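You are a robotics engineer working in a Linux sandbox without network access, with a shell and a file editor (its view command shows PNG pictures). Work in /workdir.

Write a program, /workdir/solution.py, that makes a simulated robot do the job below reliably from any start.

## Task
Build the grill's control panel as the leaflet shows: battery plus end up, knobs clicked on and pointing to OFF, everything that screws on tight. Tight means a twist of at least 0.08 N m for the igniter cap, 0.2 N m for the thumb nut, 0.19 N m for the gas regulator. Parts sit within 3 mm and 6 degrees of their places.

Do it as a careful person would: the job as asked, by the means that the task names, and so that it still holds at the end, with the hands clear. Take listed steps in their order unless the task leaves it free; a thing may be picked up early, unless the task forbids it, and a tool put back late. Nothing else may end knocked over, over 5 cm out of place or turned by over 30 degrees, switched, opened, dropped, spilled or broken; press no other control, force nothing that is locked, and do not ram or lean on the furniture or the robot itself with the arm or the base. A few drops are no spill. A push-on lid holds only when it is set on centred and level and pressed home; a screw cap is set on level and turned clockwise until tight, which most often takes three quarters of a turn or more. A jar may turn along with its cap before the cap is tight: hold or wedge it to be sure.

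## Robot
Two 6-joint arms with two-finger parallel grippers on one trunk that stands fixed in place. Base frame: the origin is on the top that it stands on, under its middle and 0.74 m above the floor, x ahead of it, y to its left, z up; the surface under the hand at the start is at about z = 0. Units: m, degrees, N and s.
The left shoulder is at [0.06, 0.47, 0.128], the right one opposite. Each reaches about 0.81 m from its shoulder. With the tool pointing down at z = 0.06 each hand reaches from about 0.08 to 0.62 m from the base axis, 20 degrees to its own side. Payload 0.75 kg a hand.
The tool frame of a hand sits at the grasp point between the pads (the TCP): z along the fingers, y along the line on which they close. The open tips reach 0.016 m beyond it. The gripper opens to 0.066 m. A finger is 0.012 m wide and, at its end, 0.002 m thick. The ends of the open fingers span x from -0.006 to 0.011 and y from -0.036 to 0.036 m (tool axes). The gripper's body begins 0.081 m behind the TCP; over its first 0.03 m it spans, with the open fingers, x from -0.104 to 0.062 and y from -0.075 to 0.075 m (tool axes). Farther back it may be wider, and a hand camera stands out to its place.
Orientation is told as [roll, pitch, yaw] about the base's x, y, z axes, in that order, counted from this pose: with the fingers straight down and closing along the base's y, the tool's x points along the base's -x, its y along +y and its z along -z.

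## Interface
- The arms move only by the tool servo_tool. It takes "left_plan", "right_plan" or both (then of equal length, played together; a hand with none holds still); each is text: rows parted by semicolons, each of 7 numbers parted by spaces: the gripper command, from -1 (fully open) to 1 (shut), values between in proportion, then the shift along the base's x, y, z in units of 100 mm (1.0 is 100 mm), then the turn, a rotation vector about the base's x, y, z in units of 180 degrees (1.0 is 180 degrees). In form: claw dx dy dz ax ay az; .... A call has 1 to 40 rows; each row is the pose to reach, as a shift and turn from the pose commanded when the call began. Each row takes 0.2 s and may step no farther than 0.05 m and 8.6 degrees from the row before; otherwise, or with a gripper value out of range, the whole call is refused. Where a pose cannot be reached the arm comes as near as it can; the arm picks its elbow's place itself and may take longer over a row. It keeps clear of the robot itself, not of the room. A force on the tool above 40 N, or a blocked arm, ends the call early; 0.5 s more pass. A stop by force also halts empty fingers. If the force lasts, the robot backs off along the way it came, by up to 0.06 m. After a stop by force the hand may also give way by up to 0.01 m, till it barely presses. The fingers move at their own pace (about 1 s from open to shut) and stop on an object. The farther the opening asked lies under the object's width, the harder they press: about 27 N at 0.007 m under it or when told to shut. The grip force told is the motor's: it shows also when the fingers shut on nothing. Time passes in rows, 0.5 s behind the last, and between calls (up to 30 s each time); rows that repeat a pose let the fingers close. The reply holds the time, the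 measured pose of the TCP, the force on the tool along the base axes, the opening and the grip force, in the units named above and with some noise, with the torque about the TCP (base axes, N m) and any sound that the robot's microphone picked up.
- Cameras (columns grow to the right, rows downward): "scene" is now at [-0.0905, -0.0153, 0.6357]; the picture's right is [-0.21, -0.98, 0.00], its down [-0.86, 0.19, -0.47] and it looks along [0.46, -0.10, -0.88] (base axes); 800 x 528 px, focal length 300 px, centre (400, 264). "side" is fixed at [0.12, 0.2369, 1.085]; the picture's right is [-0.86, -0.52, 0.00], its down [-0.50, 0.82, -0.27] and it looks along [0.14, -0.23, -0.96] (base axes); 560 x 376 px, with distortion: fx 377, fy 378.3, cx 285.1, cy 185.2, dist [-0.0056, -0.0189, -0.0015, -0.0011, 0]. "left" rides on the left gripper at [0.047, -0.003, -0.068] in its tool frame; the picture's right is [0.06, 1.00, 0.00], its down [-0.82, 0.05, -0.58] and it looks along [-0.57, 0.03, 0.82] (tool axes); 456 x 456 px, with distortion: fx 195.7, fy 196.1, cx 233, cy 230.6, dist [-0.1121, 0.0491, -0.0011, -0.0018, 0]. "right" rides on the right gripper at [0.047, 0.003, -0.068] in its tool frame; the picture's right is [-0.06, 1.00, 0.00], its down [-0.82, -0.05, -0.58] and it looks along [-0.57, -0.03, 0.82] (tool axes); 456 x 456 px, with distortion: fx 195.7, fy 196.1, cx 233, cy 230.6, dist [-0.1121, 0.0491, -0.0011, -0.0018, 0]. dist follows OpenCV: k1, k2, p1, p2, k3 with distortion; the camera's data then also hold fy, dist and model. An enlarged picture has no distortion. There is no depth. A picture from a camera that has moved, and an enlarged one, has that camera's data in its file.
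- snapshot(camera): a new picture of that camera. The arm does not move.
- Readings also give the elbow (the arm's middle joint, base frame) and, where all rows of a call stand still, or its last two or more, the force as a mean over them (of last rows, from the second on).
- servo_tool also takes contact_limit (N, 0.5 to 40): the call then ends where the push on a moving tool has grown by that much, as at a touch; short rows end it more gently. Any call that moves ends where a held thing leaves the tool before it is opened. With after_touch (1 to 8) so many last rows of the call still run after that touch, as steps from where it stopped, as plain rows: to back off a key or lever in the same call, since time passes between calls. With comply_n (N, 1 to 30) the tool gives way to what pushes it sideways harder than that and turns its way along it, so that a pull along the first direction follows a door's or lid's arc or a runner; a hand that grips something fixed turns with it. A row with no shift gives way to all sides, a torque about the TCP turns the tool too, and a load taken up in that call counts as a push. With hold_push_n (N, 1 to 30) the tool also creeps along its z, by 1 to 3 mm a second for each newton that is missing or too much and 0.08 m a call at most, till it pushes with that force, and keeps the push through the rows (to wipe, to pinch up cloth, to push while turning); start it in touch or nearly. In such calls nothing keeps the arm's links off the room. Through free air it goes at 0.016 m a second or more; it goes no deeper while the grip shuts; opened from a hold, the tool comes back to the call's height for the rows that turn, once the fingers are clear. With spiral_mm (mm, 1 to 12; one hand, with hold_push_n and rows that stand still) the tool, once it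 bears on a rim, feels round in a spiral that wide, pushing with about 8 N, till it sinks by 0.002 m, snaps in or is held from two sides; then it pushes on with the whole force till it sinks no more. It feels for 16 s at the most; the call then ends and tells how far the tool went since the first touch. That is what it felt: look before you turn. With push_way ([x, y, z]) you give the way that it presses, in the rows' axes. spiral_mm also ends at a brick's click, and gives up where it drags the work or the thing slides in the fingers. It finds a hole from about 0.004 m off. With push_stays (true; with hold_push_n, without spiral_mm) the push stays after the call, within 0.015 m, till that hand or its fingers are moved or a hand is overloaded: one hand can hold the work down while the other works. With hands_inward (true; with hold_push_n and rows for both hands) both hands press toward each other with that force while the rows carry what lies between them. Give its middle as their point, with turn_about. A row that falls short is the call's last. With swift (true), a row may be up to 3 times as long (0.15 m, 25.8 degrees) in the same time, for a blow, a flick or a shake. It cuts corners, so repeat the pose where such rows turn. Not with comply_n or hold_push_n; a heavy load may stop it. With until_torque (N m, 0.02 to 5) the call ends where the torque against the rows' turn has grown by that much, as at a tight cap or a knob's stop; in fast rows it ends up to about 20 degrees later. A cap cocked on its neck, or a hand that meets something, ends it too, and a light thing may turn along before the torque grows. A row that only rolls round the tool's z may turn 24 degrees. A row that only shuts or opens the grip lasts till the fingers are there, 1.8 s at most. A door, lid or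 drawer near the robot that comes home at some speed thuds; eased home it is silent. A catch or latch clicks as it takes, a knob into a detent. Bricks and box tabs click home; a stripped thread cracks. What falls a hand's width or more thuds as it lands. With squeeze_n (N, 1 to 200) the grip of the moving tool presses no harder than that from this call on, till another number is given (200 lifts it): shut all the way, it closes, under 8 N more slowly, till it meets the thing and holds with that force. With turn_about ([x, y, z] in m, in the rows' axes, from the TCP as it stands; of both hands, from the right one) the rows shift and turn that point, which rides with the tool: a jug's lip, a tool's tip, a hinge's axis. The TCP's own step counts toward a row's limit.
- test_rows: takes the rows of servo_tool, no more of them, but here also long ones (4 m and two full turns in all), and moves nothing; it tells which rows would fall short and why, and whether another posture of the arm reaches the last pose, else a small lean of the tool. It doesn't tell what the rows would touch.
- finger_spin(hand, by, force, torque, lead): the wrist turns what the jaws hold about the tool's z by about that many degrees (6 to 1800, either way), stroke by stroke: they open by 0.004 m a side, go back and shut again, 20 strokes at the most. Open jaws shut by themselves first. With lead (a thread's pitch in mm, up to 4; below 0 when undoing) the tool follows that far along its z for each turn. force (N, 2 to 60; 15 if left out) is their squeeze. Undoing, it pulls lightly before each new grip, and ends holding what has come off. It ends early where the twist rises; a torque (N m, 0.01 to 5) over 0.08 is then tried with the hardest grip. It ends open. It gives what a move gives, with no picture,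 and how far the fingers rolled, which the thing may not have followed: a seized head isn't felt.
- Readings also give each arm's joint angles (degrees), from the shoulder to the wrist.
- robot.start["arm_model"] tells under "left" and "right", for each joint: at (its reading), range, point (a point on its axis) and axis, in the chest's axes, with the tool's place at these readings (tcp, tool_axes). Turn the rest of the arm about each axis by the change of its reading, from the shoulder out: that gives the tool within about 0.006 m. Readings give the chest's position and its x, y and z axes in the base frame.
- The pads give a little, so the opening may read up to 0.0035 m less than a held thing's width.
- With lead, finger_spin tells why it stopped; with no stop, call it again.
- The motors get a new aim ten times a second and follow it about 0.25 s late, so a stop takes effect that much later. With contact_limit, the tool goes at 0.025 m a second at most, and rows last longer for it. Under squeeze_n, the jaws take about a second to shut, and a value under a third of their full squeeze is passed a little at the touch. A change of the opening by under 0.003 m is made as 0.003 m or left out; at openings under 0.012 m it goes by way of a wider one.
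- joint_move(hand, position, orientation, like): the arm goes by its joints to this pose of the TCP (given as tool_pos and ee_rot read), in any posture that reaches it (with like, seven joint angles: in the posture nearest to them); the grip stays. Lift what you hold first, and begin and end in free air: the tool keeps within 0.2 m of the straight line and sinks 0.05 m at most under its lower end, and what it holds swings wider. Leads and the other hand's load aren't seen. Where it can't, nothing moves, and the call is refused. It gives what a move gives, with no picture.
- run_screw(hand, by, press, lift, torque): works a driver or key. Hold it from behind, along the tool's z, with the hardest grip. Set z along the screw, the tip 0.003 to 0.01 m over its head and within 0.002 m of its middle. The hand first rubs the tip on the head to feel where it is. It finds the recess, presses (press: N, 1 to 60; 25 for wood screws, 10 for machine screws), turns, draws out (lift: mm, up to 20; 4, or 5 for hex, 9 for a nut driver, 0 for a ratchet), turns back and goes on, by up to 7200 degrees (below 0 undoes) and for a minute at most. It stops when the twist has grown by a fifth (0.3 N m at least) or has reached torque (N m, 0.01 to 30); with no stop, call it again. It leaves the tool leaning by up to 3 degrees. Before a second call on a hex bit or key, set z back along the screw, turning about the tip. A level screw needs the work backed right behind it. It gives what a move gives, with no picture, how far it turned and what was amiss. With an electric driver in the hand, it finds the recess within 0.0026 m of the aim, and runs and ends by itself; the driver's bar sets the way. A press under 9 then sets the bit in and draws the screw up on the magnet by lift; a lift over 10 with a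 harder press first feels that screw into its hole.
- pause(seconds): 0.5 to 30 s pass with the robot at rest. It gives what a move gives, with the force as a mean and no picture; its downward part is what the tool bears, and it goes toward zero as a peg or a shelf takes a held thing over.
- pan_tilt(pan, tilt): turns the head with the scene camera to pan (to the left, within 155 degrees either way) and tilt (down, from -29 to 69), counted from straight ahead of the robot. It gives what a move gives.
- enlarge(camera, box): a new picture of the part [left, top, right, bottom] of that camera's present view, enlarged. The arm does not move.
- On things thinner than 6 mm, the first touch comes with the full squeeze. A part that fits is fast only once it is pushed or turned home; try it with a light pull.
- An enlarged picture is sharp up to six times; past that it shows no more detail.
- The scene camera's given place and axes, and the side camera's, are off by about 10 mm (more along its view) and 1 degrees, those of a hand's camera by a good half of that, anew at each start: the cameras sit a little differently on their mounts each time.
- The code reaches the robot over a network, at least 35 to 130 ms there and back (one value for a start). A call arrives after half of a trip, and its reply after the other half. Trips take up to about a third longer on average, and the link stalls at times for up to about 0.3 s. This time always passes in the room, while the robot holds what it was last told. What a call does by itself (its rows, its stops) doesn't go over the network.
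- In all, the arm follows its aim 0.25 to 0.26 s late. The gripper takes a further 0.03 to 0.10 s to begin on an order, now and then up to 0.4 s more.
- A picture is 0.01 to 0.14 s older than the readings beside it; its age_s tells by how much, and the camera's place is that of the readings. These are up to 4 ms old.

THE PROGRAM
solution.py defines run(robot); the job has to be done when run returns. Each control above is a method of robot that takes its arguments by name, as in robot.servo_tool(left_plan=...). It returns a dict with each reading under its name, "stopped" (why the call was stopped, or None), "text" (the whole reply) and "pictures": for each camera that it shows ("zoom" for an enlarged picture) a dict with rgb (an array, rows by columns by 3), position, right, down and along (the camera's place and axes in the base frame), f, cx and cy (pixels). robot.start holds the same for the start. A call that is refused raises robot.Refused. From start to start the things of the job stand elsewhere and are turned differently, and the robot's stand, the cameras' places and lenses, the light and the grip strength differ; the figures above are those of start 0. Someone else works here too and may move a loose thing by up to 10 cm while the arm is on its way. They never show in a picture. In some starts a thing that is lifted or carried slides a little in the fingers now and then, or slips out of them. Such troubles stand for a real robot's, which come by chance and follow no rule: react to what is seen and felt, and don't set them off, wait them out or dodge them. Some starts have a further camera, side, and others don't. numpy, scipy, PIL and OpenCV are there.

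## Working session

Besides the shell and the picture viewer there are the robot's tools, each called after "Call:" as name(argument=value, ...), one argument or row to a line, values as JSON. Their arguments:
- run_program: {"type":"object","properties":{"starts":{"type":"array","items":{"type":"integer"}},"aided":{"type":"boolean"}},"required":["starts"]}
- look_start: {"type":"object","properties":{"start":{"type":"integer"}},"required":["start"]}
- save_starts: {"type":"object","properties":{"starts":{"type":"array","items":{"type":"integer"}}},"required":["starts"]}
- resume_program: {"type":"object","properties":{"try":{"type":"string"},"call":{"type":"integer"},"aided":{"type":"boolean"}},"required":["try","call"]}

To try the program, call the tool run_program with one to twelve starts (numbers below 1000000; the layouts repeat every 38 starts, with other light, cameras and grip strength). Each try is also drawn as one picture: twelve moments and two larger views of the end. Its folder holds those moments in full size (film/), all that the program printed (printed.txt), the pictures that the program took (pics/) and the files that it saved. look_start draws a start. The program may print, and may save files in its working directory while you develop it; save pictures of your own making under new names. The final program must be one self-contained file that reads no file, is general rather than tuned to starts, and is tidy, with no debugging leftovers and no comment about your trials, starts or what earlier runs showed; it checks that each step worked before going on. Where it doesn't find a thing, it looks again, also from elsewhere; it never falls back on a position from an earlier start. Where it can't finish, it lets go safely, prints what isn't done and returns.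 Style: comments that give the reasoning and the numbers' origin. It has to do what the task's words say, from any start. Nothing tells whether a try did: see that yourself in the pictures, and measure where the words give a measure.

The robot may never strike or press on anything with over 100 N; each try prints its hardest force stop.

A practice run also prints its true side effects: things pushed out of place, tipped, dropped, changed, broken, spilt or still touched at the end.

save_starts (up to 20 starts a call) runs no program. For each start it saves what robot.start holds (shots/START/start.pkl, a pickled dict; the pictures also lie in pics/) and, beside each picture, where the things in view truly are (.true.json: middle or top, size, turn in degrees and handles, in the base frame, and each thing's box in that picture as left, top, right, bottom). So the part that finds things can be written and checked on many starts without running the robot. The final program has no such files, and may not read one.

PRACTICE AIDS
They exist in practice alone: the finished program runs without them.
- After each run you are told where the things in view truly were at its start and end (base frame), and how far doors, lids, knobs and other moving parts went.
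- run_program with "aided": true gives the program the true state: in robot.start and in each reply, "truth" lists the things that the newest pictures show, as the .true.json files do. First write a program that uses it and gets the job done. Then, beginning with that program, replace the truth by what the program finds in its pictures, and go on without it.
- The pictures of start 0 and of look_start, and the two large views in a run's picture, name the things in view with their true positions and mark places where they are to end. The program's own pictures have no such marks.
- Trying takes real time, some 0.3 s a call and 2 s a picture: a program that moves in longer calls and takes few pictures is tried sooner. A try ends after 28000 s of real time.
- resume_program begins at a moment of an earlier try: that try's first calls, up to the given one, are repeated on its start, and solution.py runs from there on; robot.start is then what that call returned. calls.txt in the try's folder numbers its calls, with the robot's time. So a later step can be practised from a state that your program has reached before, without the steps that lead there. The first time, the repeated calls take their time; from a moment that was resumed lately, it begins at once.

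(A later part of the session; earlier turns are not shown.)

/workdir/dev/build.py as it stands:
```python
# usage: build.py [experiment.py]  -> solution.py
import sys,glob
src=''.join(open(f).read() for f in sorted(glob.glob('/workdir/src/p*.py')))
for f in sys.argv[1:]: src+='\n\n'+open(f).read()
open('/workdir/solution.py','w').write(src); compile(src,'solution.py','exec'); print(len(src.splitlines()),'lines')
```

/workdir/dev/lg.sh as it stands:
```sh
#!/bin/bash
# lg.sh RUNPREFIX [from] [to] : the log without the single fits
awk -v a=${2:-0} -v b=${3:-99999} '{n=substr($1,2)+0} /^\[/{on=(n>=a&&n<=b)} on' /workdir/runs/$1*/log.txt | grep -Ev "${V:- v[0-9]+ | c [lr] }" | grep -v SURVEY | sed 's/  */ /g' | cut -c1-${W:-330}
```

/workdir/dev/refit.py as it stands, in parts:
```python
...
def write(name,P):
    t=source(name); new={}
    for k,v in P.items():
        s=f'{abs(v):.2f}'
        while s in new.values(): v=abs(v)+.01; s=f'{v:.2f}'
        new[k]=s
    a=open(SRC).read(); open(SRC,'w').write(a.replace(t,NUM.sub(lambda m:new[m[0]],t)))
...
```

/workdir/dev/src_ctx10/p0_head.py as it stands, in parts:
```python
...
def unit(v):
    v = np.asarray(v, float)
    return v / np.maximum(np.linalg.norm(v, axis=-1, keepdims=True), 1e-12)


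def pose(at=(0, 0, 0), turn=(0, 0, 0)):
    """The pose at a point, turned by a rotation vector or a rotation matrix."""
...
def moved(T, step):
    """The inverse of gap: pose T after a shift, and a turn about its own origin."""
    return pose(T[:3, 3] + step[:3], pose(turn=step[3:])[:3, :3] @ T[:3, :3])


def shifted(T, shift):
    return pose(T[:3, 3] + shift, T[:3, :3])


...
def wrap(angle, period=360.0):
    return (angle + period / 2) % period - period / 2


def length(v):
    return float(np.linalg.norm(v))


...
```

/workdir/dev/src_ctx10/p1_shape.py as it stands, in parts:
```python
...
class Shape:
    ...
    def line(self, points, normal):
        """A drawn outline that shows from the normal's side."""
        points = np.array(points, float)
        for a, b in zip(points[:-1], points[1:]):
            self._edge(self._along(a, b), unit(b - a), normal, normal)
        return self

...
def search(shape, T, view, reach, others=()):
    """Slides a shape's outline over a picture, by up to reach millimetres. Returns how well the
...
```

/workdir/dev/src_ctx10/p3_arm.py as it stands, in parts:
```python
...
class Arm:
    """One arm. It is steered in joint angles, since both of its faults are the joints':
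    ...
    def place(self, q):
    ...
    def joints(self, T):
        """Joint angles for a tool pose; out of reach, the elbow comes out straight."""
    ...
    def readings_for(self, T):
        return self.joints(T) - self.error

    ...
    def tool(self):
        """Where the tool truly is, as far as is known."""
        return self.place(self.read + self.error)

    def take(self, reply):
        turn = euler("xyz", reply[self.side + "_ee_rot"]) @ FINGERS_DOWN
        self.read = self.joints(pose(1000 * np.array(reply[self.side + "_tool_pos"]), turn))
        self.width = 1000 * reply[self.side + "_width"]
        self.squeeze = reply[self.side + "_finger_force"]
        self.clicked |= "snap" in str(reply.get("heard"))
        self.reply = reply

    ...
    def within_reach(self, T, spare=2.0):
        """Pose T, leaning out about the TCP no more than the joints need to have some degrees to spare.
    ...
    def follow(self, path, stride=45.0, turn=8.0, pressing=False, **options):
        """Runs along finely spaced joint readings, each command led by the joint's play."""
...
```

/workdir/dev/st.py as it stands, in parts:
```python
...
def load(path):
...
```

```bash
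cd /workdir; W=250 V=' v[0-9]+ |riddles|held True' dev/lg.sh 045_start88 | awk '/PICK panel/{on=1} on' | grep -v "^\[[0-9]*\] c l" | head -90
```

```text
[227] PICK panel left final True cost 19.33 w 58 [459.4 12.3 0.1] tilt 0.06 q [ -46.2 55.5 40.6 -7.4 77. -132.2]
[230] SETBACK the panel is not where it was TRUE [ 61.9 206.7 7. ] foot 0 yaw -6 tilt 0
[230] RECOVER
[268] PICK panel right final True cost 83.4 w 58 [539.4 -16.1 0.5] tilt 0.16 q [ 35.9 60.8 35.1 25.8 67.1 120.1]
[269] c r 1 at [ 323.6 -521.7 262.5] cmd-read [ 0.5 0.9 -1.9 -0.8 0. -0.1] F [ 0.4 1. -0.1] w 65.9 el 102.7
[270] c r 18 at [538.5 -12.7 42. ] cmd-read [1.9 3.9 3.9 1.4 0.1 0.4] F [-11.5 -10.2 -0.4] w 65.9 el 30.7
[272] c r 2 at [533.7 -13.2 26.6] cmd-read [ 3.2 5.4 24.1 2.6 -1.1 0.6] F [16.3 12.6 -1.6] w 65.9 el 34.4
[273] c r 2 at [533.5 -12.3 31.4] cmd-read [ 4.7 3.8 24.5 2.6 -1.4 0.4] F [11.9 9.3 -2.3] w 65.9 el 34.2
[274] c r 5 at [534. -12.2 21.1] cmd-read [ 3.6 2. 4.8 1.5 -0.1 0.2] F [-12.7 -9.6 0.5] w 65.9 el 35.8
[276] c r 2 at [533.4 -13.5 11.4] cmd-read [ 4.3 0.9 3.9 1.2 -0. -0. ] F [3.1 1.2 1.5] w 65.9 el 37.2
[277] c r 1 at [533.4 -14.1 10.4] cmd-read [ 4.3 1.5 4.9 1.5 -0.3 0.2] F [-12.7 -9.5 0.3] w 57.8 el 36.9
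[278] c r 6 at [534.3 -15.3 16.8] cmd-read [ 6.2 5. 30.1 3.3 -1.8 0.2] F [-1.1 0.6 -7.5] w 57.8 el 35.5
[279] picked w 57.8 F 24.1 hold-nominal [ 0.8 0.1 -1.3 -0.1 0.3 -0.1]
[279] ALIGN [35. 0. 45.] q [ 51.6 25.1 92.6 29.7 43.9 118.1]
[280] ! servo_tool {} (right hand): the force on the tool passed its limit at 40 N (t {}
[280] c r 12 at [530.7 -19.1 11.8] cmd-read [-264.8 4.7 107.4 4.2 -0.4 7.7] F [-11.8 -10. -2.9] w 58.0 el 38.1
[280] SETBACK the right arm stopped: stopped in row 3 (right hand): the force on the tool passed its limit at 40 N (the readings are from after the stop); the commanded pose is now the measured one TRUE [ 66.6 203.2 9. ] foot 0 yaw -6 tilt 1
[280] RECOVER
[280] SETDOWN [ 540. -420.1 0.9] tilt 0.6
[281] ! servo_tool {} (right hand): the force on the tool passed its limit at 40 N (t {}
[281] c r 23 at [529.8 -20.3 21.2] cmd-read [-254.6 -393.4 129.9 4.9 -4.7 -35.6] F [-10.6 -8.9 -3. ] w 57.8 el 36.7
[281] SETBACK the right arm stopped: stopped in row 5 (right hand): the force on the tool passed its limit at 40 N (the readings are from after the stop); the commanded pose is now the measured one TRUE [ 67.5 202.1 18. ] foot 8 yaw -6 tilt 1
[281] SETDOWN [ 540. -420.1 0.9] tilt 0.6
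[282] ! servo_tool {} (right hand): the force on the tool passed its limit at 40 N (t {}
[282] c r 23 at [530.9 -20.4 26. ] cmd-read [-245.5 -791.5 147.7 5.4 -8.9 -78.9] F [ 4.9 2.8 -1. ] w 57.8 el 36.1
[282] SETBACK the right arm stopped: stopped in row 4 (right hand): the force on the tool passed its limit at 40 N (the readings are from after the stop); the commanded pose is now the measured one TRUE [ 67.6 203. 23. ] foot 13 yaw -6 tilt 1
[282] LETGO 57.8
[283] c r 6 at [532.7 -19.4 20.4] cmd-read [-245.4 -790.6 150.6 6.7 -8.2 -78.7] F [ 0.7 1.1 -1.7] w 57.8 el 37.1
[283] lowered 6.34 [ 2.2 1. 6.3 0.4 -0.7 -0.2] F [ 0.7 1.1 -1.7] TRUE [ 66.8 205.1 17. ] foot 9 yaw -6 tilt 1
[284] c r 2 at [533. -19.8 20.2] cmd-read [-244.4 -789.6 157.1 7.5 -8.4 -78.8] F [-3.3 -2. -4.2] w 57.8 el 37.2
[285] c r 1 at [532.6 -19. 20.8] cmd-read [-244. -790.4 156.5 7.2 -8.4 -78.9] F [ 5.4 3.8 -2.4] w 65.9 el 37.1
[286] c r 5 at [537. -15.4 55.7] cmd-read [-244.8 -792.2 162.8 9.3 -7. -78.8] F [ 2.3 1.8 -4.1] w 65.9 el 33.3
[287] c r 18 at [ 326.5 -521.3 260.6] cmd-read [-251.6 -795. 136.1 43.7 -13.4 -64.6] F [ 5.4 -0.9 2.3] w 65.9 el 102.4
[322] PICK panel right final True cost 67.54 w 58 [538.4 -22.1 0.5] tilt 0.19 q [ 35.4 59.1 38.5 26.4 66. 118.5]
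[323] c r 1 at [ 323.5 -521.7 260.8] cmd-read [-248.6 -794.6 135.9 44. -13.5 -64.6] F [ 1.7 -0.2 -0.8] w 65.9 el 102.8
[324] c r 18 at [536.8 -17.9 39.2] cmd-read [-247.4 -792.1 140.6 5.9 -6.8 -78.6] F [2.3 1.1 1.7] w 65.9 el 33.4
[326] c r 2 at [534.2 -20.1 29.7] cmd-read [-246.5 -789.9 160.8 8. -7.4 -78.7] F [17.3 11.2 -1.6] w 65.9 el 37.6
[327] c r 4 at [532.2 -19.5 18.9] cmd-read [-246.7 -790.7 145.4 6.8 -6.8 -78.9] F [2.4 0.9 1.1] w 65.9 el 40.0
[329] c r 2 at [532.5 -19.6 14.5] cmd-read [-246. -792.7 138.7 6.3 -6.7 -79. ] F [2.5 0.9 1.7] w 65.9 el 40.5
[330] c r 2 at [533. -20.4 11.8] cmd-read [-245.4 -792.5 140.3 6.6 -7.2 -78.7] F [-10.6 -8.1 0. ] w 65.9 el 40.6
[331] c r 1 at [533.2 -20.5 11.1] cmd-read [-245.6 -792.4 141. 6.7 -7.5 -78.9] F [-11.8 -8.7 1. ] w 57.8 el 40.0
[332] c r 6 at [532.9 -21.6 13.6] cmd-read [-242.8 -789.4 169.2 8.7 -8.3 -79.2] F [13.7 10. -7. ] w 57.8 el 39.5
[333] picked w 57.8 F 23.7 hold-nominal [ 0.7 0.1 -0.5 -0.1 0.1 -0.1]
[333] ALIGN [35. 0. 45.] q [ 51.5 25. 92.7 29.9 43.9 118. ]
[334] ! servo_tool {} (right hand): the force on the tool passed its limit at 40 N (t {}
[334] c r 12 at [526.5 -25.7 11.5] cmd-read [-509.8 -783.5 248. 7.9 -7.4 -72.3] F [-4.8 -4.2 -2.8] w 58.0 el 40.5
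[334] SETBACK the right arm stopped: stopped in row 4 (right hand): the force on the tool passed its limit at 40 N (the readings are from after the stop); the commanded pose is now the measured one TRUE [ 72.1 198.5 8. ] foot 0 yaw -6 tilt 2
[334] RECOVER
[334] SETDOWN [ 540. -420.1 0.9] tilt 0.64
[335] ! servo_tool {} (right hand): the force on the tool passed its limit at 40 N (t {}
[335] c r 23 at [529.3 -25.4 40.7] cmd-read [ -499.1 -1176.6 251. 8.6 -13.2 -114.9] F [ 5.3 3.4 -0.4] w 57.8 el 35.8
[335] SETBACK the right arm stopped: stopped in row 5 (right hand): the force on the tool passed its limit at 40 N (the readings are from after the stop); the commanded pose is now the measured one TRUE [ 72.4 200.5 37. ] foot 29 yaw -6 tilt 2
[335] SETDOWN [ 540. -420.1 0.9] tilt 0.64
[336] ! servo_tool {} (right hand): the force on the tool passed its limit at 40 N (t {}
[336] c r 22 at [529.6 -25.8 39.9] cmd-read [ -488.7 -1569.3 254.9 9.2 -19.3 -157.5] F [-12.5 -9.3 -3.4] w 57.8 el 36.5
[336] SETBACK the right arm stopped: stopped in row 4 (right hand): the force on the tool passed its limit at 40 N (the readings are from after the stop); the commanded pose is now the measured one TRUE [ 72.4 200.5 36. ] foot 28 yaw -6 tilt 1
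[336] LETGO 57.8
[337] c r 6 at [532.3 -24.7 38.9] cmd-read [ -489.7 -1568.7 253. 11.6 -17.7 -157.3] F [1.5 1.7 0. ] w 57.8 el 36.6
[337] lowered 22.13 [ 3.1 1.1 22.1 0.4 -0.8 -0.1] F [1.5 1.7 0. ] TRUE [ 71.7 203.6 35. ] foot 27 yaw -6 tilt 1
[338] c r 2 at [533.9 -23.7 45.4] cmd-read [ -488.7 -1568.4 257.7 13.6 -16.8 -157.5] F [-12. -8.5 -4. ] w 57.8 el 35.7
[339] c r 1 at [534.5 -23.2 44.7] cmd-read [ -489.3 -1568.9 258.4 13.7 -16.7 -157.3] F [9. 6.7 0.2] w 65.9 el 35.7
[340] c r 5 at [536.4 -22.5 70.9] cmd-read [ -489.4 -1569. 264.2 15.6 -15.4 -157.3] F [-2.2 -1.9 -3.6] w 65.9 el 31.7
[341] c r 17 at [ 325.3 -519.7 263.6] cmd-read [ -493.8 -1573. 243.8 89.2 -23.4 -129. ] F [ 6. -1.4 1.6] w 65.9 el 101.8
[375] PICK panel right final True cost 66.11 w 58 [538.9 -25.5 0.5] tilt 0.17 q [ 35.1 58.5 39.7 26.5 65.6 118. ]
[376] c r 1 at [ 323.4 -520.3 263.1] cmd-read [ -491.9 -1572.4 244.3 89.1 -23.5 -129. ] F [ 1.7 -0.2 1.1] w 65.9 el 102.1
[377] c r 18 at [537.6 -23. 39.9] cmd-read [ -490.8 -1568.3 248.2 12.5 -14.7 -157.4] F [2.1 0.8 2.1] w 65.9 el 35.3
[379] c r 2 at [533.5 -23.2 28.3] cmd-read [ -488.7 -1566.8 269.1 14.3 -13.8 -157.7] F [16. 12.9 -1.9] w 65.9 el 38.7
[380] c r 4 at [533.4 -23.3 16.7] cmd-read [ -490.2 -1568. 251.2 12.8 -14.5 -157.4] F [4.1 2.3 1.2] w 65.9 el 41.0
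[382] c r 2 at [532.9 -23.8 13.9] cmd-read [ -489.4 -1568.5 249.2 13.3 -15.7 -157.4] F [-7.8 -4.6 0.6] w 65.9 el 40.8
[383] c r 2 at [533.7 -23.8 10. ] cmd-read [ -488.9 -1567.1 261.4 15.2 -14.3 -157.4] F [11.9 9. 1.5] w 65.9 el 41.7
[384] c r 2 at [534.4 -23.3 16.6] cmd-read [ -488. -1566.6 265.4 16. -14. -157.5] F [-1.4 -1.6 -3.3] w 65.9 el 40.7
[385] c r 2 at [532.8 -24.7 10.3] cmd-read [ -488.8 -1566.2 263.4 15.3 -14.2 -157.1] F [-0.7 -1. -3.2] w 65.9 el 42.8
[386] c r 2 at [533.1 -23.4 14.9] cmd-read [ -488.7 -1567.7 249.7 14.2 -14.6 -157.3] F [-10.4 -8.6 1.4] w 65.9 el 41.8
[387] c r 1 at [533.9 -22.6 15.3] cmd-read [ -489.5 -1568.5 249.3 14.1 -14.8 -157.2] F [-5.9 -5.1 3.4] w 57.8 el 40.9
[388] c r 5 at [533.1 -24. 19.6] cmd-read [ -486.9 -1565.8 273.4 15.7 -14.8 -157.4] F [-2. -1. -6.5] w 57.8 el 39.8
[389] picked w 57.8 F 24.3 hold-nominal [-2.3 -0. 2.1 -0.1 0.2 -0.1]
[389] ALIGN [35. 0. 45.] q [ 51.6 24.8 92.1 29.3 44.6 118.7]
[390] ! servo_tool {} (right hand): the force on the tool passed its limit at 40 N (t {}
[390] c r 12 at [528. -27.2 18.7] cmd-read [ -754.4 -1557.7 349.1 11.6 -13.5 -151. ] F [-5.9 -4.4 -2.5] w 57.8 el 40.5
[390] SETBACK the right arm stopped: stopped in row 4 (right hand): the force on the tool passed its limit at 40 N (the readings are from after the stop); the commanded pose is now the measured one TRUE [ 74.2 199.3 10. ] foot 1 yaw -6 tilt 2
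[390] RECOVER
[390] SETDOWN [ 540. -420.1 0.9] tilt 0.58
[391] ! servo_tool {} (right hand): the force on the tool passed its limit at 40 N (t {}
[391] c r 23 at [526.1 -29.9 26.5] cmd-read [ -740.5 -1946.3 366.3 -9.2 18. 162.9] F [-2.5 -2.5 -2.6] w 57.8 el 39.0
[391] SETBACK the right arm stopped: stopped in row 4 (right hand): the force on the tool passed its limit at 40 N (the readings are from after the stop); the commanded pose is now the measured one TRUE [ 76.9 196. 19. ] foot 7 yaw -5 tilt 3
[391] SETDOWN [ 540. -420.1 0.9] tilt 0.58
[392] ! servo_tool {} (right hand): the force on the tool passed its limit at 40 N (t {}
[392] c r 23 at [525.1 -30.7 33.9] cmd-read [ -725.6 -2334.1 376.2 -5.7 14.4 119.2] F [ 5.2 4.4 -1. ] w 57.8 el 37.8
[392] SETBACK the right arm stopped: stopped in row 5 (right hand): the force on the tool passed its limit at 40 N (the readings are from after the stop); the commanded pose is now the measured one TRUE [ 77.8 194.9 26. ] foot 14 yaw -5 tilt 4
[392] LETGO 57.8
```

View /workdir/runs/045_start88/film.png

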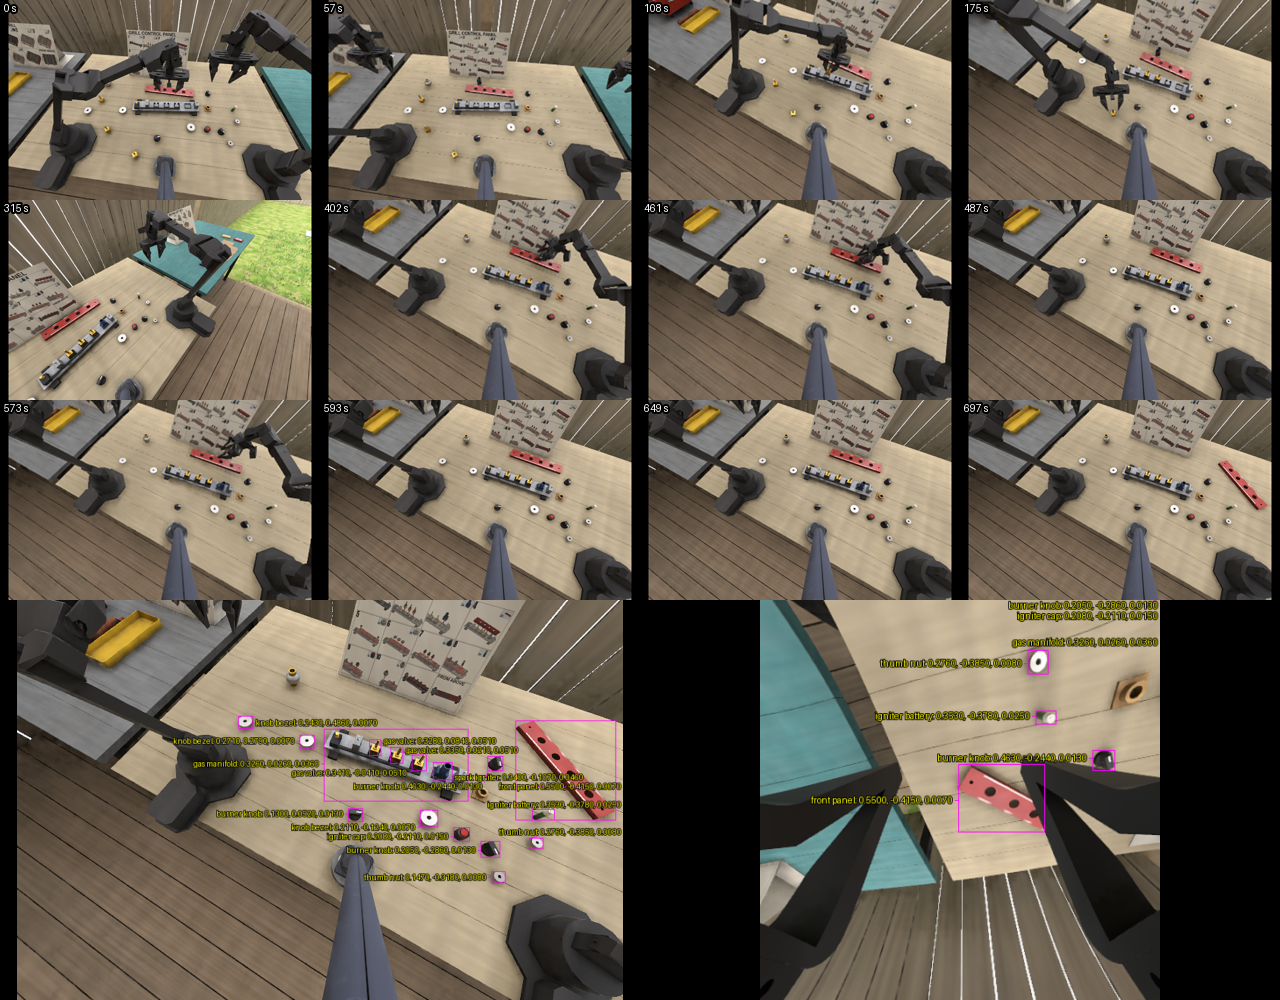

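```bash
cd /workdir && python3 - <<'E'
import glob,re
for f in sorted(glob.glob('runs/0[34]*/log.txt')):
    L=open(f).read().splitlines(); kind=None; ph=''; n=0
    for i,l in enumerate(L):
        m=re.match(r'\[\d+\] PICK (.*?) (left|right)',l)
        if m: kind=m[1]; ph='pick'
        if ' ALIGN' in l: ph='align'
        if ' aligned' in l: ph='seat'
        if 'SETDOWN' in l: ph='setdown'
        if 'MOUNTED' in l or 'RECOVER' in l: ph='park'
        if '! servo_tool' in l and 'passed its limit' in l and n<3:
            n+=1
            c=[x for x in L[i:i+2] if ' c ' in x]; b=[x for x in L[max(0,i-12):i] if ' c ' in x]
            g=lambda c:(re.search(r'at \[(.*?)\]',c)[1].split(),c.split(' el ')[-1] if ' el ' in c else '')
            print(f[5:16],l.split()[0],kind,ph,g(b[-1]) if b else '',g(c[0]) if c else '')
E
python3 - <<'E'
import glob,re
# lifts from a stretched arm that did not stop
R=[]
for f in sorted(glob.glob('/workdir/runs/04*/log.txt')):
    L=open(f).read().splitlines(); kind=None
    for i,l in enumerate(L):
        m=re.match(r'\[\d+\] PICK (.*?) (left|right)',l)
        if m: kind=m[1]
        if ' picked w' in l:
            b=[x for x in L[max(0,i-12):i] if ' c ' in x]; el=float(b[-1].split(' el ')[-1])
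            stop=any('passed its limit' in x for x in L[i:i+4])
            if el<50: R.append((el,kind,stop,f[14:25]))
for r in sorted(R): print(r)
E
sed -n 275,282p runs/045_start88/calls.txt | cut -c1-200
```

```text
034_start2/ [484] thumb nut seat (['324.9', '-264.2', '90.'], '116.6') (['325.', '-264.', '90.4'], '117.2')
037_start11 [951] knob park (['320.5', '55.3', '95.'], '54.7') (['320.2', '52.6', '81.4'], '55.7')
037_start11 [1004] knob park (['321.3', '56.9', '101.8'], '58.1') (['319.6', '53.2', '81.4'], '59.0')
037_start4/ [206] valve align (['294.9', '190.1', '75.8'], '117.3') (['295.4', '189.5', '75.7'], '117.2')
037_start4/ [466] valve align (['297.4', '187.8', '84.4'], '108.9') (['298.3', '185.9', '81.6'], '110.4')
037_start4/ [727] valve seat (['298.4', '197.', '65.7'], '114.2') (['296.7', '195.5', '61.2'], '114.7')
037_start8/ [973] battery seat (['341.7', '-195.9', '121.5'], '99.5') (['341.9', '-194.2', '121.6'], '100.1')
037_start9/ [142] valve seat (['355.9', '62.2', '50.1'], '71.7') (['352.5', '59.5', '47.6'], '71.7')
037_start9/ [903] knob seat (['355.6', '-4.', '91.5'], '61.2') (['354.1', '-6.1', '80.'], '61.8')
040_start14 [357] panel align (['477.3', '24.9', '35.4'], '37.2') (['475.2', '26.4', '75.1'], '35.6')
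044_start80 [136] valve setdown (['363.7', '427.', '71.4'], '123.8') (['357.1', '425.3', '44.3'], '128.9')
044_start80 [140] valve setdown (['362.2', '428.8', '44.'], '127.0') (['362.', '428.6', '44.2'], '127.1')
044_start80 [144] valve setdown (['361.7', '428.9', '44.1'], '127.3') (['361.4', '428.8', '44.4'], '127.3')
045_start88 [280] panel align (['534.3', '-15.3', '16.8'], '35.5') (['530.7', '-19.1', '11.8'], '38.1')
045_start88 [281] panel setdown (['530.7', '-19.1', '11.8'], '38.1') (['529.8', '-20.3', '21.2'], '36.7')
045_start88 [282] panel setdown (['529.8', '-20.3', '21.2'], '36.7') (['530.9', '-20.4', '26.'], '36.1')
(35.5, 'panel', True, '045_start88')
(37.2, 'panel', True, '040_start14')
(37.3, 'panel', False, '044_start82')
(37.8, 'knob', False, '041_start18')
(37.9, 'bezel', False, '041_start18')
(38.5, 'bezel', False, '040_start11')
(39.3, 'thumb nut', False, '045_start87')
(39.4, 'panel', True, '045_start88')
(39.5, 'panel', True, '045_start88')
(39.6, 'thumb nut', False, '040_start13')
(39.7, 'thumb nut', False, '040_start15')
(39.8, 'panel', True, '045_start88')
(39.9, 'knob', False, '041_start18')
(39.9, 'valve', False, '044_start82')
(40.0, 'bezel', False, '041_start5/')
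(40.1, 'knob', False, '040_start10')
(40.4, 'igniter', False, '045_start88')
(40.8, 'thumb nut', False, '041_start19')
(41.0, 'thumb nut', False, '040_start11')
(41.5, 'valve', False, '044_start84')
(41.6, 'regulator', False, '041_start3/')
(42.0, 'thumb nut', False, '041_start18')
(42.4, 'igniter', False, '040_start12')
(43.2, 'panel', False, '040_start13')
(43.7, 'panel', True, '045_start88')
(43.9, 'panel', True, '045_start88')
(44.1, 'panel', True, '045_start88')
(44.2, 'bezel', False, '041_start19')
(45.6, 'igniter cap', False, '041_start18')
(45.6, 'panel', False, '041_start1/')
(46.0, 'knob', False, '041_start17')
(46.2, 'igniter cap', False, '041_start18')
(46.2, 'thumb nut', False, '041_start1/')
(46.3, 'bezel', False, '040_start15')
(46.6, 'knob', False, '040_start15')
(47.2, 'panel', False, '040_start12')
(47.4, 'panel', False, '045_start85')
(47.9, 'panel', False, '041_start0/')
(49.0, 'knob', False, '040_start11')
(49.0, 'thumb nut', False, '041_start16')
(49.8, 'panel', False, '041_start17')
275 348.3 s enlarge
276 349.3 s servo_tool
277 350.8 s servo_tool
278 352.6 s servo_tool
279 352.6 s enlarge
280 353.8 s servo_tool
281 355.2 s servo_tool
282 356.6 s servo_tool
```

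```bash
cd /workdir && cat > dev/x1.py <<'E'
import pickle
np.set_printoptions(precision=1,suppress=True,linewidth=200)
def run(robot):
    d=pickle.load(open('/workdir/runs/045_start88/state4.pkl','rb'))
    class R:
        start=d['start']
        def __getattr__(s,n): return getattr(robot,n)
    arm=Arm(R(),'right'); arm.__dict__.update(d['arms'][1]); arm.claw=1.0
    arm.take(robot.pause(seconds=0.5))
    arm.lag=wrap(arm.joints(moved(arm.place(arm.read),np.array([6.2,5.,30.1,3.3,-1.8,0.2])))-arm.read)
    T0=arm.tool; q0=arm.read.copy()
    def F(): return np.array(arm.reply['right_ft_force'])
    def show(n,ok): print(n,ok,'q',arm.read,'lag',(arm.lag*10).round(),'z',round(arm.tool[2,3]),'F',F(),round(length(F())),'w',round(arm.width,1))
    show('start',True)
    def rise(T):
        poses=[T]
        while poses[-1][2,3]<135: poses.append(arm.within_reach(shifted(T,Z*4*len(poses)),min(2+0.6*len(poses),10)))
        return arm.readings_for(np.array(poses))
    def back():
        for _ in range(3):
            if arm.follow(np.linspace(arm.read,q0,20)[1:],stride=10): break
        show('  back',not arm.reply['stopped'])
    for stride in (10,20,30,45):
        ok=arm.follow(rise(arm.tool),stride=stride); show(f'stride {stride}',ok)
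        if ok:
            T=arm.tool; ok=arm.follow(arm.line(T,shifted(T,unit((arm.shoulder-T[:3,3])*(1,1,0))*60)),stride=stride); show('  inward',ok)
            arm.follow(arm.line(arm.tool,T),stride=10)
        back()
E
python3 dev/build.py dev/x1.py
```

```text
2140 lines
```

Call:
resume_program(
  try="045_start88",
  call=279,
)

```text
start 88: the program ran to its end; ended at 374 s after 11 calls; force stops 3, the hardest at 40 N; side effects: cp panel is still touched; picture: runs/046_start88/film.png
truly, at the start (base frame, m): gas manifold middle [0.326, 0.026, 0.036], turned -84.0 degrees; gas valve middle [0.145, 0.324, 0.031], turned -53.0 degrees; knob bezel middle [0.243, 0.486, 0.007], turned -30.0 degrees; gas valve middle [0.042, 0.148, 0.031], turned -57.0 degrees; knob bezel middle [0.271, 0.279, 0.007], turned -61.0 degrees; gas valve middle [0.324, 0.437, 0.031], turned -2.0 degrees; knob bezel middle [0.211, -0.124, 0.007], turned -12.0 degrees; spark igniter middle [0.53, 0.091, 0.026], turned -156.0 degrees; igniter battery middle [0.353, -0.378, 0.025], turned -40.0 degrees; front panel middle [0.459, 0.014, 0.007], turned -92.0 degrees; burner knob middle [0.13, 0.052, 0.013], turned -159.0 degrees; burner knob middle [0.463, -0.244, 0.013], turned 113.0 degrees; burner knob middle [0.205, -0.286, 0.013], turned 130.0 degrees; thumb nut middle [0.147, -0.318, 0.008], turned 2.0 degrees; thumb nut middle [0.276, -0.385, 0.008], turned 38.0 degrees; igniter cap middle [0.208, -0.211, 0.015], turned -169.0 degrees
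truly, at the end (base frame, m): gas manifold middle [0.326, 0.026, 0.036], turned -84.0 degrees; gas valve middle [0.335, 0.021, 0.051], turned -84.0 degrees; knob bezel middle [0.243, 0.486, 0.007], turned -30.0 degrees; gas valve middle [0.341, -0.041, 0.051], turned -84.0 degrees; knob bezel middle [0.271, 0.279, 0.007], turned -61.0 degrees; gas valve middle [0.328, 0.084, 0.051], turned -84.0 degrees; knob bezel middle [0.211, -0.124, 0.007], turned -12.0 degrees; spark igniter middle [0.34, -0.107, 0.046], turned 96.0 degrees; igniter battery middle [0.353, -0.378, 0.025], turned -40.0 degrees; front panel middle [0.542, -0.012, 0.023], turned -90.0 degrees; burner knob middle [0.13, 0.052, 0.013], turned -159.0 degrees; burner knob middle [0.463, -0.244, 0.013], turned 113.0 degrees; burner knob middle [0.205, -0.286, 0.013], turned 130.0 degrees; thumb nut middle [0.147, -0.318, 0.008], turned 2.0 degrees; thumb nut middle [0.276, -0.385, 0.008], turned 38.0 degrees; igniter cap middle [0.208, -0.211, 0.015], turned -169.0 degrees
start True q [ 38.3  60.1  35.7  20.4  65.3 121.8] lag [ -5. -19.  -8.  19.  -4. -11.] z 23 F [ 0.8  0.1 -6.6] 7 w 57.8
stride 10 True q [ 38.4  48.   40.   20.   65.  121.8] lag [ -1. -21.  -9.  -1.  -0.   1.] z 133 F [ 1.   1.2 -6.4] 7 w 57.8
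  inward True q [ 37.6  31.9  68.8  23.2  53.8 115. ] lag [ -1. -20.  -3.   1.  -2.  -1.] z 132 F [10.3  7.7 -3.6] 13 w 57.8
  back True q [ 38.3  59.5  36.4  20.6  64.7 121.7] lag [ 1. -7. -9.  1.  0.  1.] z 26 F [-4.1 -3.7  0.6] 6 w 57.8
stride 20 False q [ 38.3  58.9  38.2  20.7  65.  121. ] lag [0. 0. 0. 0. 0. 0.] z 21 F [-5.1 -2.7 -2.4] 6 w 57.8
  back True q [ 38.3  58.6  36.3  20.4  64.9 121.7] lag [-1. -7. -9. -1.  0.  1.] z 37 F [-13.  -10.6  -2.8] 17 w 57.8
stride 30 False q [ 38.3  58.6  38.4  20.5  64.4 121.5] lag [0. 0. 0. 0. 0. 0.] z 24 F [ 1.6 -0.2 -3.3] 4 w 57.8
  back True q [ 38.3  59.8  33.4  20.1  66.5 122. ] lag [-1. -7. -9. -1.  0.  1.] z 40 F [-13.5 -10.2  -2.4] 17 w 57.8
stride 45 False q [ 38.1  60.   36.1  20.5  65.3 121.2] lag [0. 0. 0. 0. 0. 0.] z 22 F [-12.9  -9.4  -2.4] 16 w 58.0
  back True q [ 38.3  60.1  34.1  20.1  65.7 121.9] lag [ 1. -7. -9. -1.  0.  1.] z 32 F [-3.1 -2.6 -3.7] 5 w 57.8
```

```bash
cd /workdir && python3 - <<'E'
s=open('dev/x1.py').read()
i=s.index('    for stride in (10,20,30,45):')
s=s[:i]+'''    def flat(T):
        q=arm.readings_for(T)[2]; poses=[T]
        while poses[-1][2,3]<135:
            P=shifted(T,Z*4*len(poses)); out=np.cross(unit((P[:3,3]-arm.shoulder)*(1,1,0)),Z)
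            c=[pose(P[:3,3],pose(turn=out*a)[:3,:3]@P[:3,:3]) for a in np.arange(0,30,.05)]
            e=arm.readings_for(np.array(c))[:,2]; poses.append(c[np.argmax(e>=q)])
        return arm.readings_for(np.array(poses))
    def back():
        arm.follow(np.linspace(arm.read,q0+(0,-6,-2,0,0,0),20)[1:],stride=7)
        arm.follow(np.linspace(arm.read,q0+(0,1,0,0,0,0),20)[1:],stride=7)
        arm.follow(np.linspace(arm.read,q0+(0,0,-.5,0,0,0),20)[1:],stride=7)
        show('    back',not arm.reply['stopped'])
    for how,stride,s2 in ((flat,20,10),(flat,45,20),(flat,45,45),(flat,10,5),(rise,7,20),(rise,10,45),(rise,14,30),(rise,5,45)):
        ok=arm.follow(how(arm.tool),stride=stride); show(f'{how.__name__} {stride}',ok)
        if ok:
            T=arm.tool; ok=arm.follow(arm.line(T,shifted(T,unit((arm.shoulder-T[:3,3])*(1,1,0))*100)),stride=s2); show(f'  inward {s2}',ok)
            ok=arm.follow(arm.line(arm.tool,T),stride=s2); show(f'  outward {s2}',ok)
        back()
'''
open('dev/x1.py','w').write(s)
E
python3 dev/build.py dev/x1.py
```

```text
2152 lines
```

Call:
resume_program(
  try="045_start88",
  call=279,
)

```text
start 88: the program ran to its end; ended at 479 s after 43 calls; force stops 3, the hardest at 40 N; side effects: cp panel is still touched; picture: runs/047_start88/film.png
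truly, at the start (base frame, m): gas manifold middle [0.326, 0.026, 0.036], turned -84.0 degrees; gas valve middle [0.145, 0.324, 0.031], turned -53.0 degrees; knob bezel middle [0.243, 0.486, 0.007], turned -30.0 degrees; gas valve middle [0.042, 0.148, 0.031], turned -57.0 degrees; knob bezel middle [0.271, 0.279, 0.007], turned -61.0 degrees; gas valve middle [0.324, 0.437, 0.031], turned -2.0 degrees; knob bezel middle [0.211, -0.124, 0.007], turned -12.0 degrees; spark igniter middle [0.53, 0.091, 0.026], turned -156.0 degrees; igniter battery middle [0.353, -0.378, 0.025], turned -40.0 degrees; front panel middle [0.459, 0.014, 0.007], turned -92.0 degrees; burner knob middle [0.13, 0.052, 0.013], turned -159.0 degrees; burner knob middle [0.463, -0.244, 0.013], turned 113.0 degrees; burner knob middle [0.205, -0.286, 0.013], turned 130.0 degrees; thumb nut middle [0.147, -0.318, 0.008], turned 2.0 degrees; thumb nut middle [0.276, -0.385, 0.008], turned 38.0 degrees; igniter cap middle [0.208, -0.211, 0.015], turned -169.0 degrees
truly, at the end (base frame, m): gas manifold middle [0.326, 0.026, 0.036], turned -84.0 degrees; gas valve middle [0.335, 0.021, 0.051], turned -84.0 degrees; knob bezel middle [0.243, 0.486, 0.007], turned -30.0 degrees; gas valve middle [0.341, -0.041, 0.051], turned -84.0 degrees; knob bezel middle [0.271, 0.279, 0.007], turned -61.0 degrees; gas valve middle [0.328, 0.084, 0.051], turned -84.0 degrees; knob bezel middle [0.211, -0.124, 0.007], turned -12.0 degrees; spark igniter middle [0.34, -0.107, 0.046], turned 96.0 degrees; igniter battery middle [0.353, -0.378, 0.025], turned -40.0 degrees; front panel middle [0.538, -0.014, 0.011], turned -90.0 degrees; burner knob middle [0.13, 0.052, 0.013], turned -159.0 degrees; burner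 knob middle [0.463, -0.244, 0.013], turned 113.0 degrees; burner knob middle [0.205, -0.286, 0.013], turned 130.0 degrees; thumb nut middle [0.147, -0.318, 0.008], turned 2.0 degrees; thumb nut middle [0.276, -0.385, 0.008], turned 38.0 degrees; igniter cap middle [0.208, -0.211, 0.015], turned -169.0 degrees
F [-11.1  -9.   -2.9] 15 w 57.8
flat 45 False q [ 38.1  61.   34.8  20.3  66.8 122.4] lag [0. 0. 0. 0. 0. 0.] z 17 F [ 2.1 -0.6 -1. ] 2 w 57.8
    back True q [ 38.3  60.9  34.2  20.   65.9 122.6] lag [-1. -7. -9. -1.  0.  1.] z 22 F [ 4.5  2.5 -1.1] 5 w 57.8
flat 10 True q [ 38.1  51.6  32.7  20.6  69.4 123.6] lag [ -1. -22.  -5.   1.  -2.  -1.] z 135 F [16.9 13.4 -1.3] 22 w 57.8
  inward 5 True q [ 36.5  25.1  79.4  26.3  52.1 111.4] lag [ -1. -18.  -3.   1.  -2.  -1.] z 136 F [11.1  6.9 -3.5] 14 w 57.8
  outward 5 True q [ 38.   51.2  32.6  20.5  69.4 123.3] lag [ 1. -7. -9. -1.  0.  1.] z 140 F [-13.  -10.3  -5.5] 17 w 57.8
    back True q [ 38.3  60.2  34.3  20.4  65.7 121.9] lag [ -1. -13.  -9.   1.   0.  -1.] z 31 F [-12.6  -9.8  -3.2] 16 w 57.8
rise 7 True q [ 37.9  48.5  41.2  22.3  62.7 119.9] lag [ -1. -21.  -9.  -1.  -0.   1.] z 125 F [ 6.7  4.4 -5.4] 10 w 57.8
  inward 20 True q [ 36.5  24.5  82.9  29.   47.7 107.4] lag [ -1. -18.  -3.   1.  -2.  -1.] z 128 F [ 9.9  8.1 -4.3] 13 w 57.8
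  outward 20 True q [ 37.6  48.   41.4  22.4  62.7 119.8] lag [ 1. -6. -9. -1. -0.  1.] z 130 F [-12.1  -9.4  -5.8] 16 w 57.8
    back True q [ 38.3  61.3  33.8  20.   66.2 122.3] lag [ -1. -22.  -9.  -1.   0.   1.] z 21 F [ 4.6  4.  -5.7] 8 w 57.8
rise 10 True q [ 38.1  48.7  39.9  21.7  64.  120.3] lag [ -1. -22.  -3.   1.  -2.  -1.] z 129 F [ 7.4  6.  -4. ] 10 w 57.8
  inward 45 True q [ 36.6  24.   82.5  28.1  48.3 108.5] lag [ -1. -18.  -3.   1.  -2.  -1.] z 133 F [ 9.5  7.8 -3.8] 13 w 57.8
  outward 45 True q [ 37.9  48.1  40.4  21.9  63.8 120.1] lag [ 1. -6. -9. -1.  0.  1.] z 133 F [-13.   -9.7  -5.9] 17 w 57.8
    back True q [ 38.3  60.6  34.8  20.3  65.3 121.7] lag [  0. -23.  -9.   1.  -2.  -1.] z 23 F [15.3 12.  -5.1] 20 w 57.8
rise 14 False q [ 38.2  59.6  37.5  20.6  65.1 121.2] lag [0. 0. 0. 0. 0. 0.] z 18 F [-13.4  -8.7  -2.4] 16 w 58.0
    back True q [ 38.3  61.   34.6  20.1  66.  122.1] lag [ 1. -7. -9. -1.  0.  1.] z 19 F [-11.5  -8.7  -2.2] 15 w 57.8
rise 5 True q [ 38.1  48.9  38.9  21.6  64.9 121.1] lag [ -1. -21.  -9.  -1.  -0.   1.] z 132 F [ 0.9  1.8 -7.4] 8 w 57.8
  inward 45 True q [ 36.5  24.4  81.6  27.7  49.6 108.7] lag [ -1. -18.  -3.   1.  -2.  -1.] z 133 F [ 9.3  7.4 -3.5] 12 w 57.8
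  outward 45 True q [ 38.1  48.   39.9  21.4  64.2 121.3] lag [ 1. -6. -9. -1.  0.  1.] z 136 F [-11.9  -9.3  -6.1] 16 w 57.8
    back True q [ 38.4  60.5  35.4  20.2  65.3 121.6] lag [ -1. -17.  -9.   1.   0.  -1.] z 20 F [-6.4 -3.6 -5.2] 9 w 57.8
```

```bash
cd /workdir && for s in 4 85 86; do echo == $s; W=200 V=' c [lr] |riddles|held True|inspect sup|sight_work sup|sight_held sup' dev/lg.sh 045_start$s/ | awk '/BOTCH thumb/{on=1} on' | head -48; done; python3 - <<'E'
import glob,re,numpy as np
R=[]
for f in glob.glob('/workdir/runs/04*/log.txt'):
    for l in open(f):
        m=re.search(r'lowered ([-\d.]+) .* F \[(.*?)\]',l)
        if m and float(m[1])>3: R.append((float(m[2].split()[2]),float(m[1]),f[14:25]))
print(len(R),sorted(R)[:12],sorted(R)[-3:])
E
```

```text
== 4
== 85
== 86
53 [(-1.7, 6.34, '045_start88'), (-1.6, 60.12, '045_start88'), (-1.3, 47.07, '045_start88'), (-1.2, 48.88, '045_start88'), (-0.9, 11.0, '045_start88'), (0.0, 22.13, '045_start88'), (5.3, 10.69, '044_start78'), (8.1, 15.86, '045_start85'), (9.8, 11.92, '044_start84'), (10.1, 3.23, '041_start3/'), (10.5, 11.71, '044_start82'), (10.6, 15.78, '044_start82')] [(21.2, 10.35, '041_start0/'), (21.6, 4.39, '044_start78'), (28.5, 14.14, '044_start84')]awk: fatal: cannot open file `/workdir/runs/045_start4/*/log.txt' for reading: No such file or directory
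awk: fatal: cannot open file `/workdir/runs/045_start85/*/log.txt' for reading: No such file or directory
awk: fatal: cannot open file `/workdir/runs/045_start86/*/log.txt' for reading: No such file or directory
```

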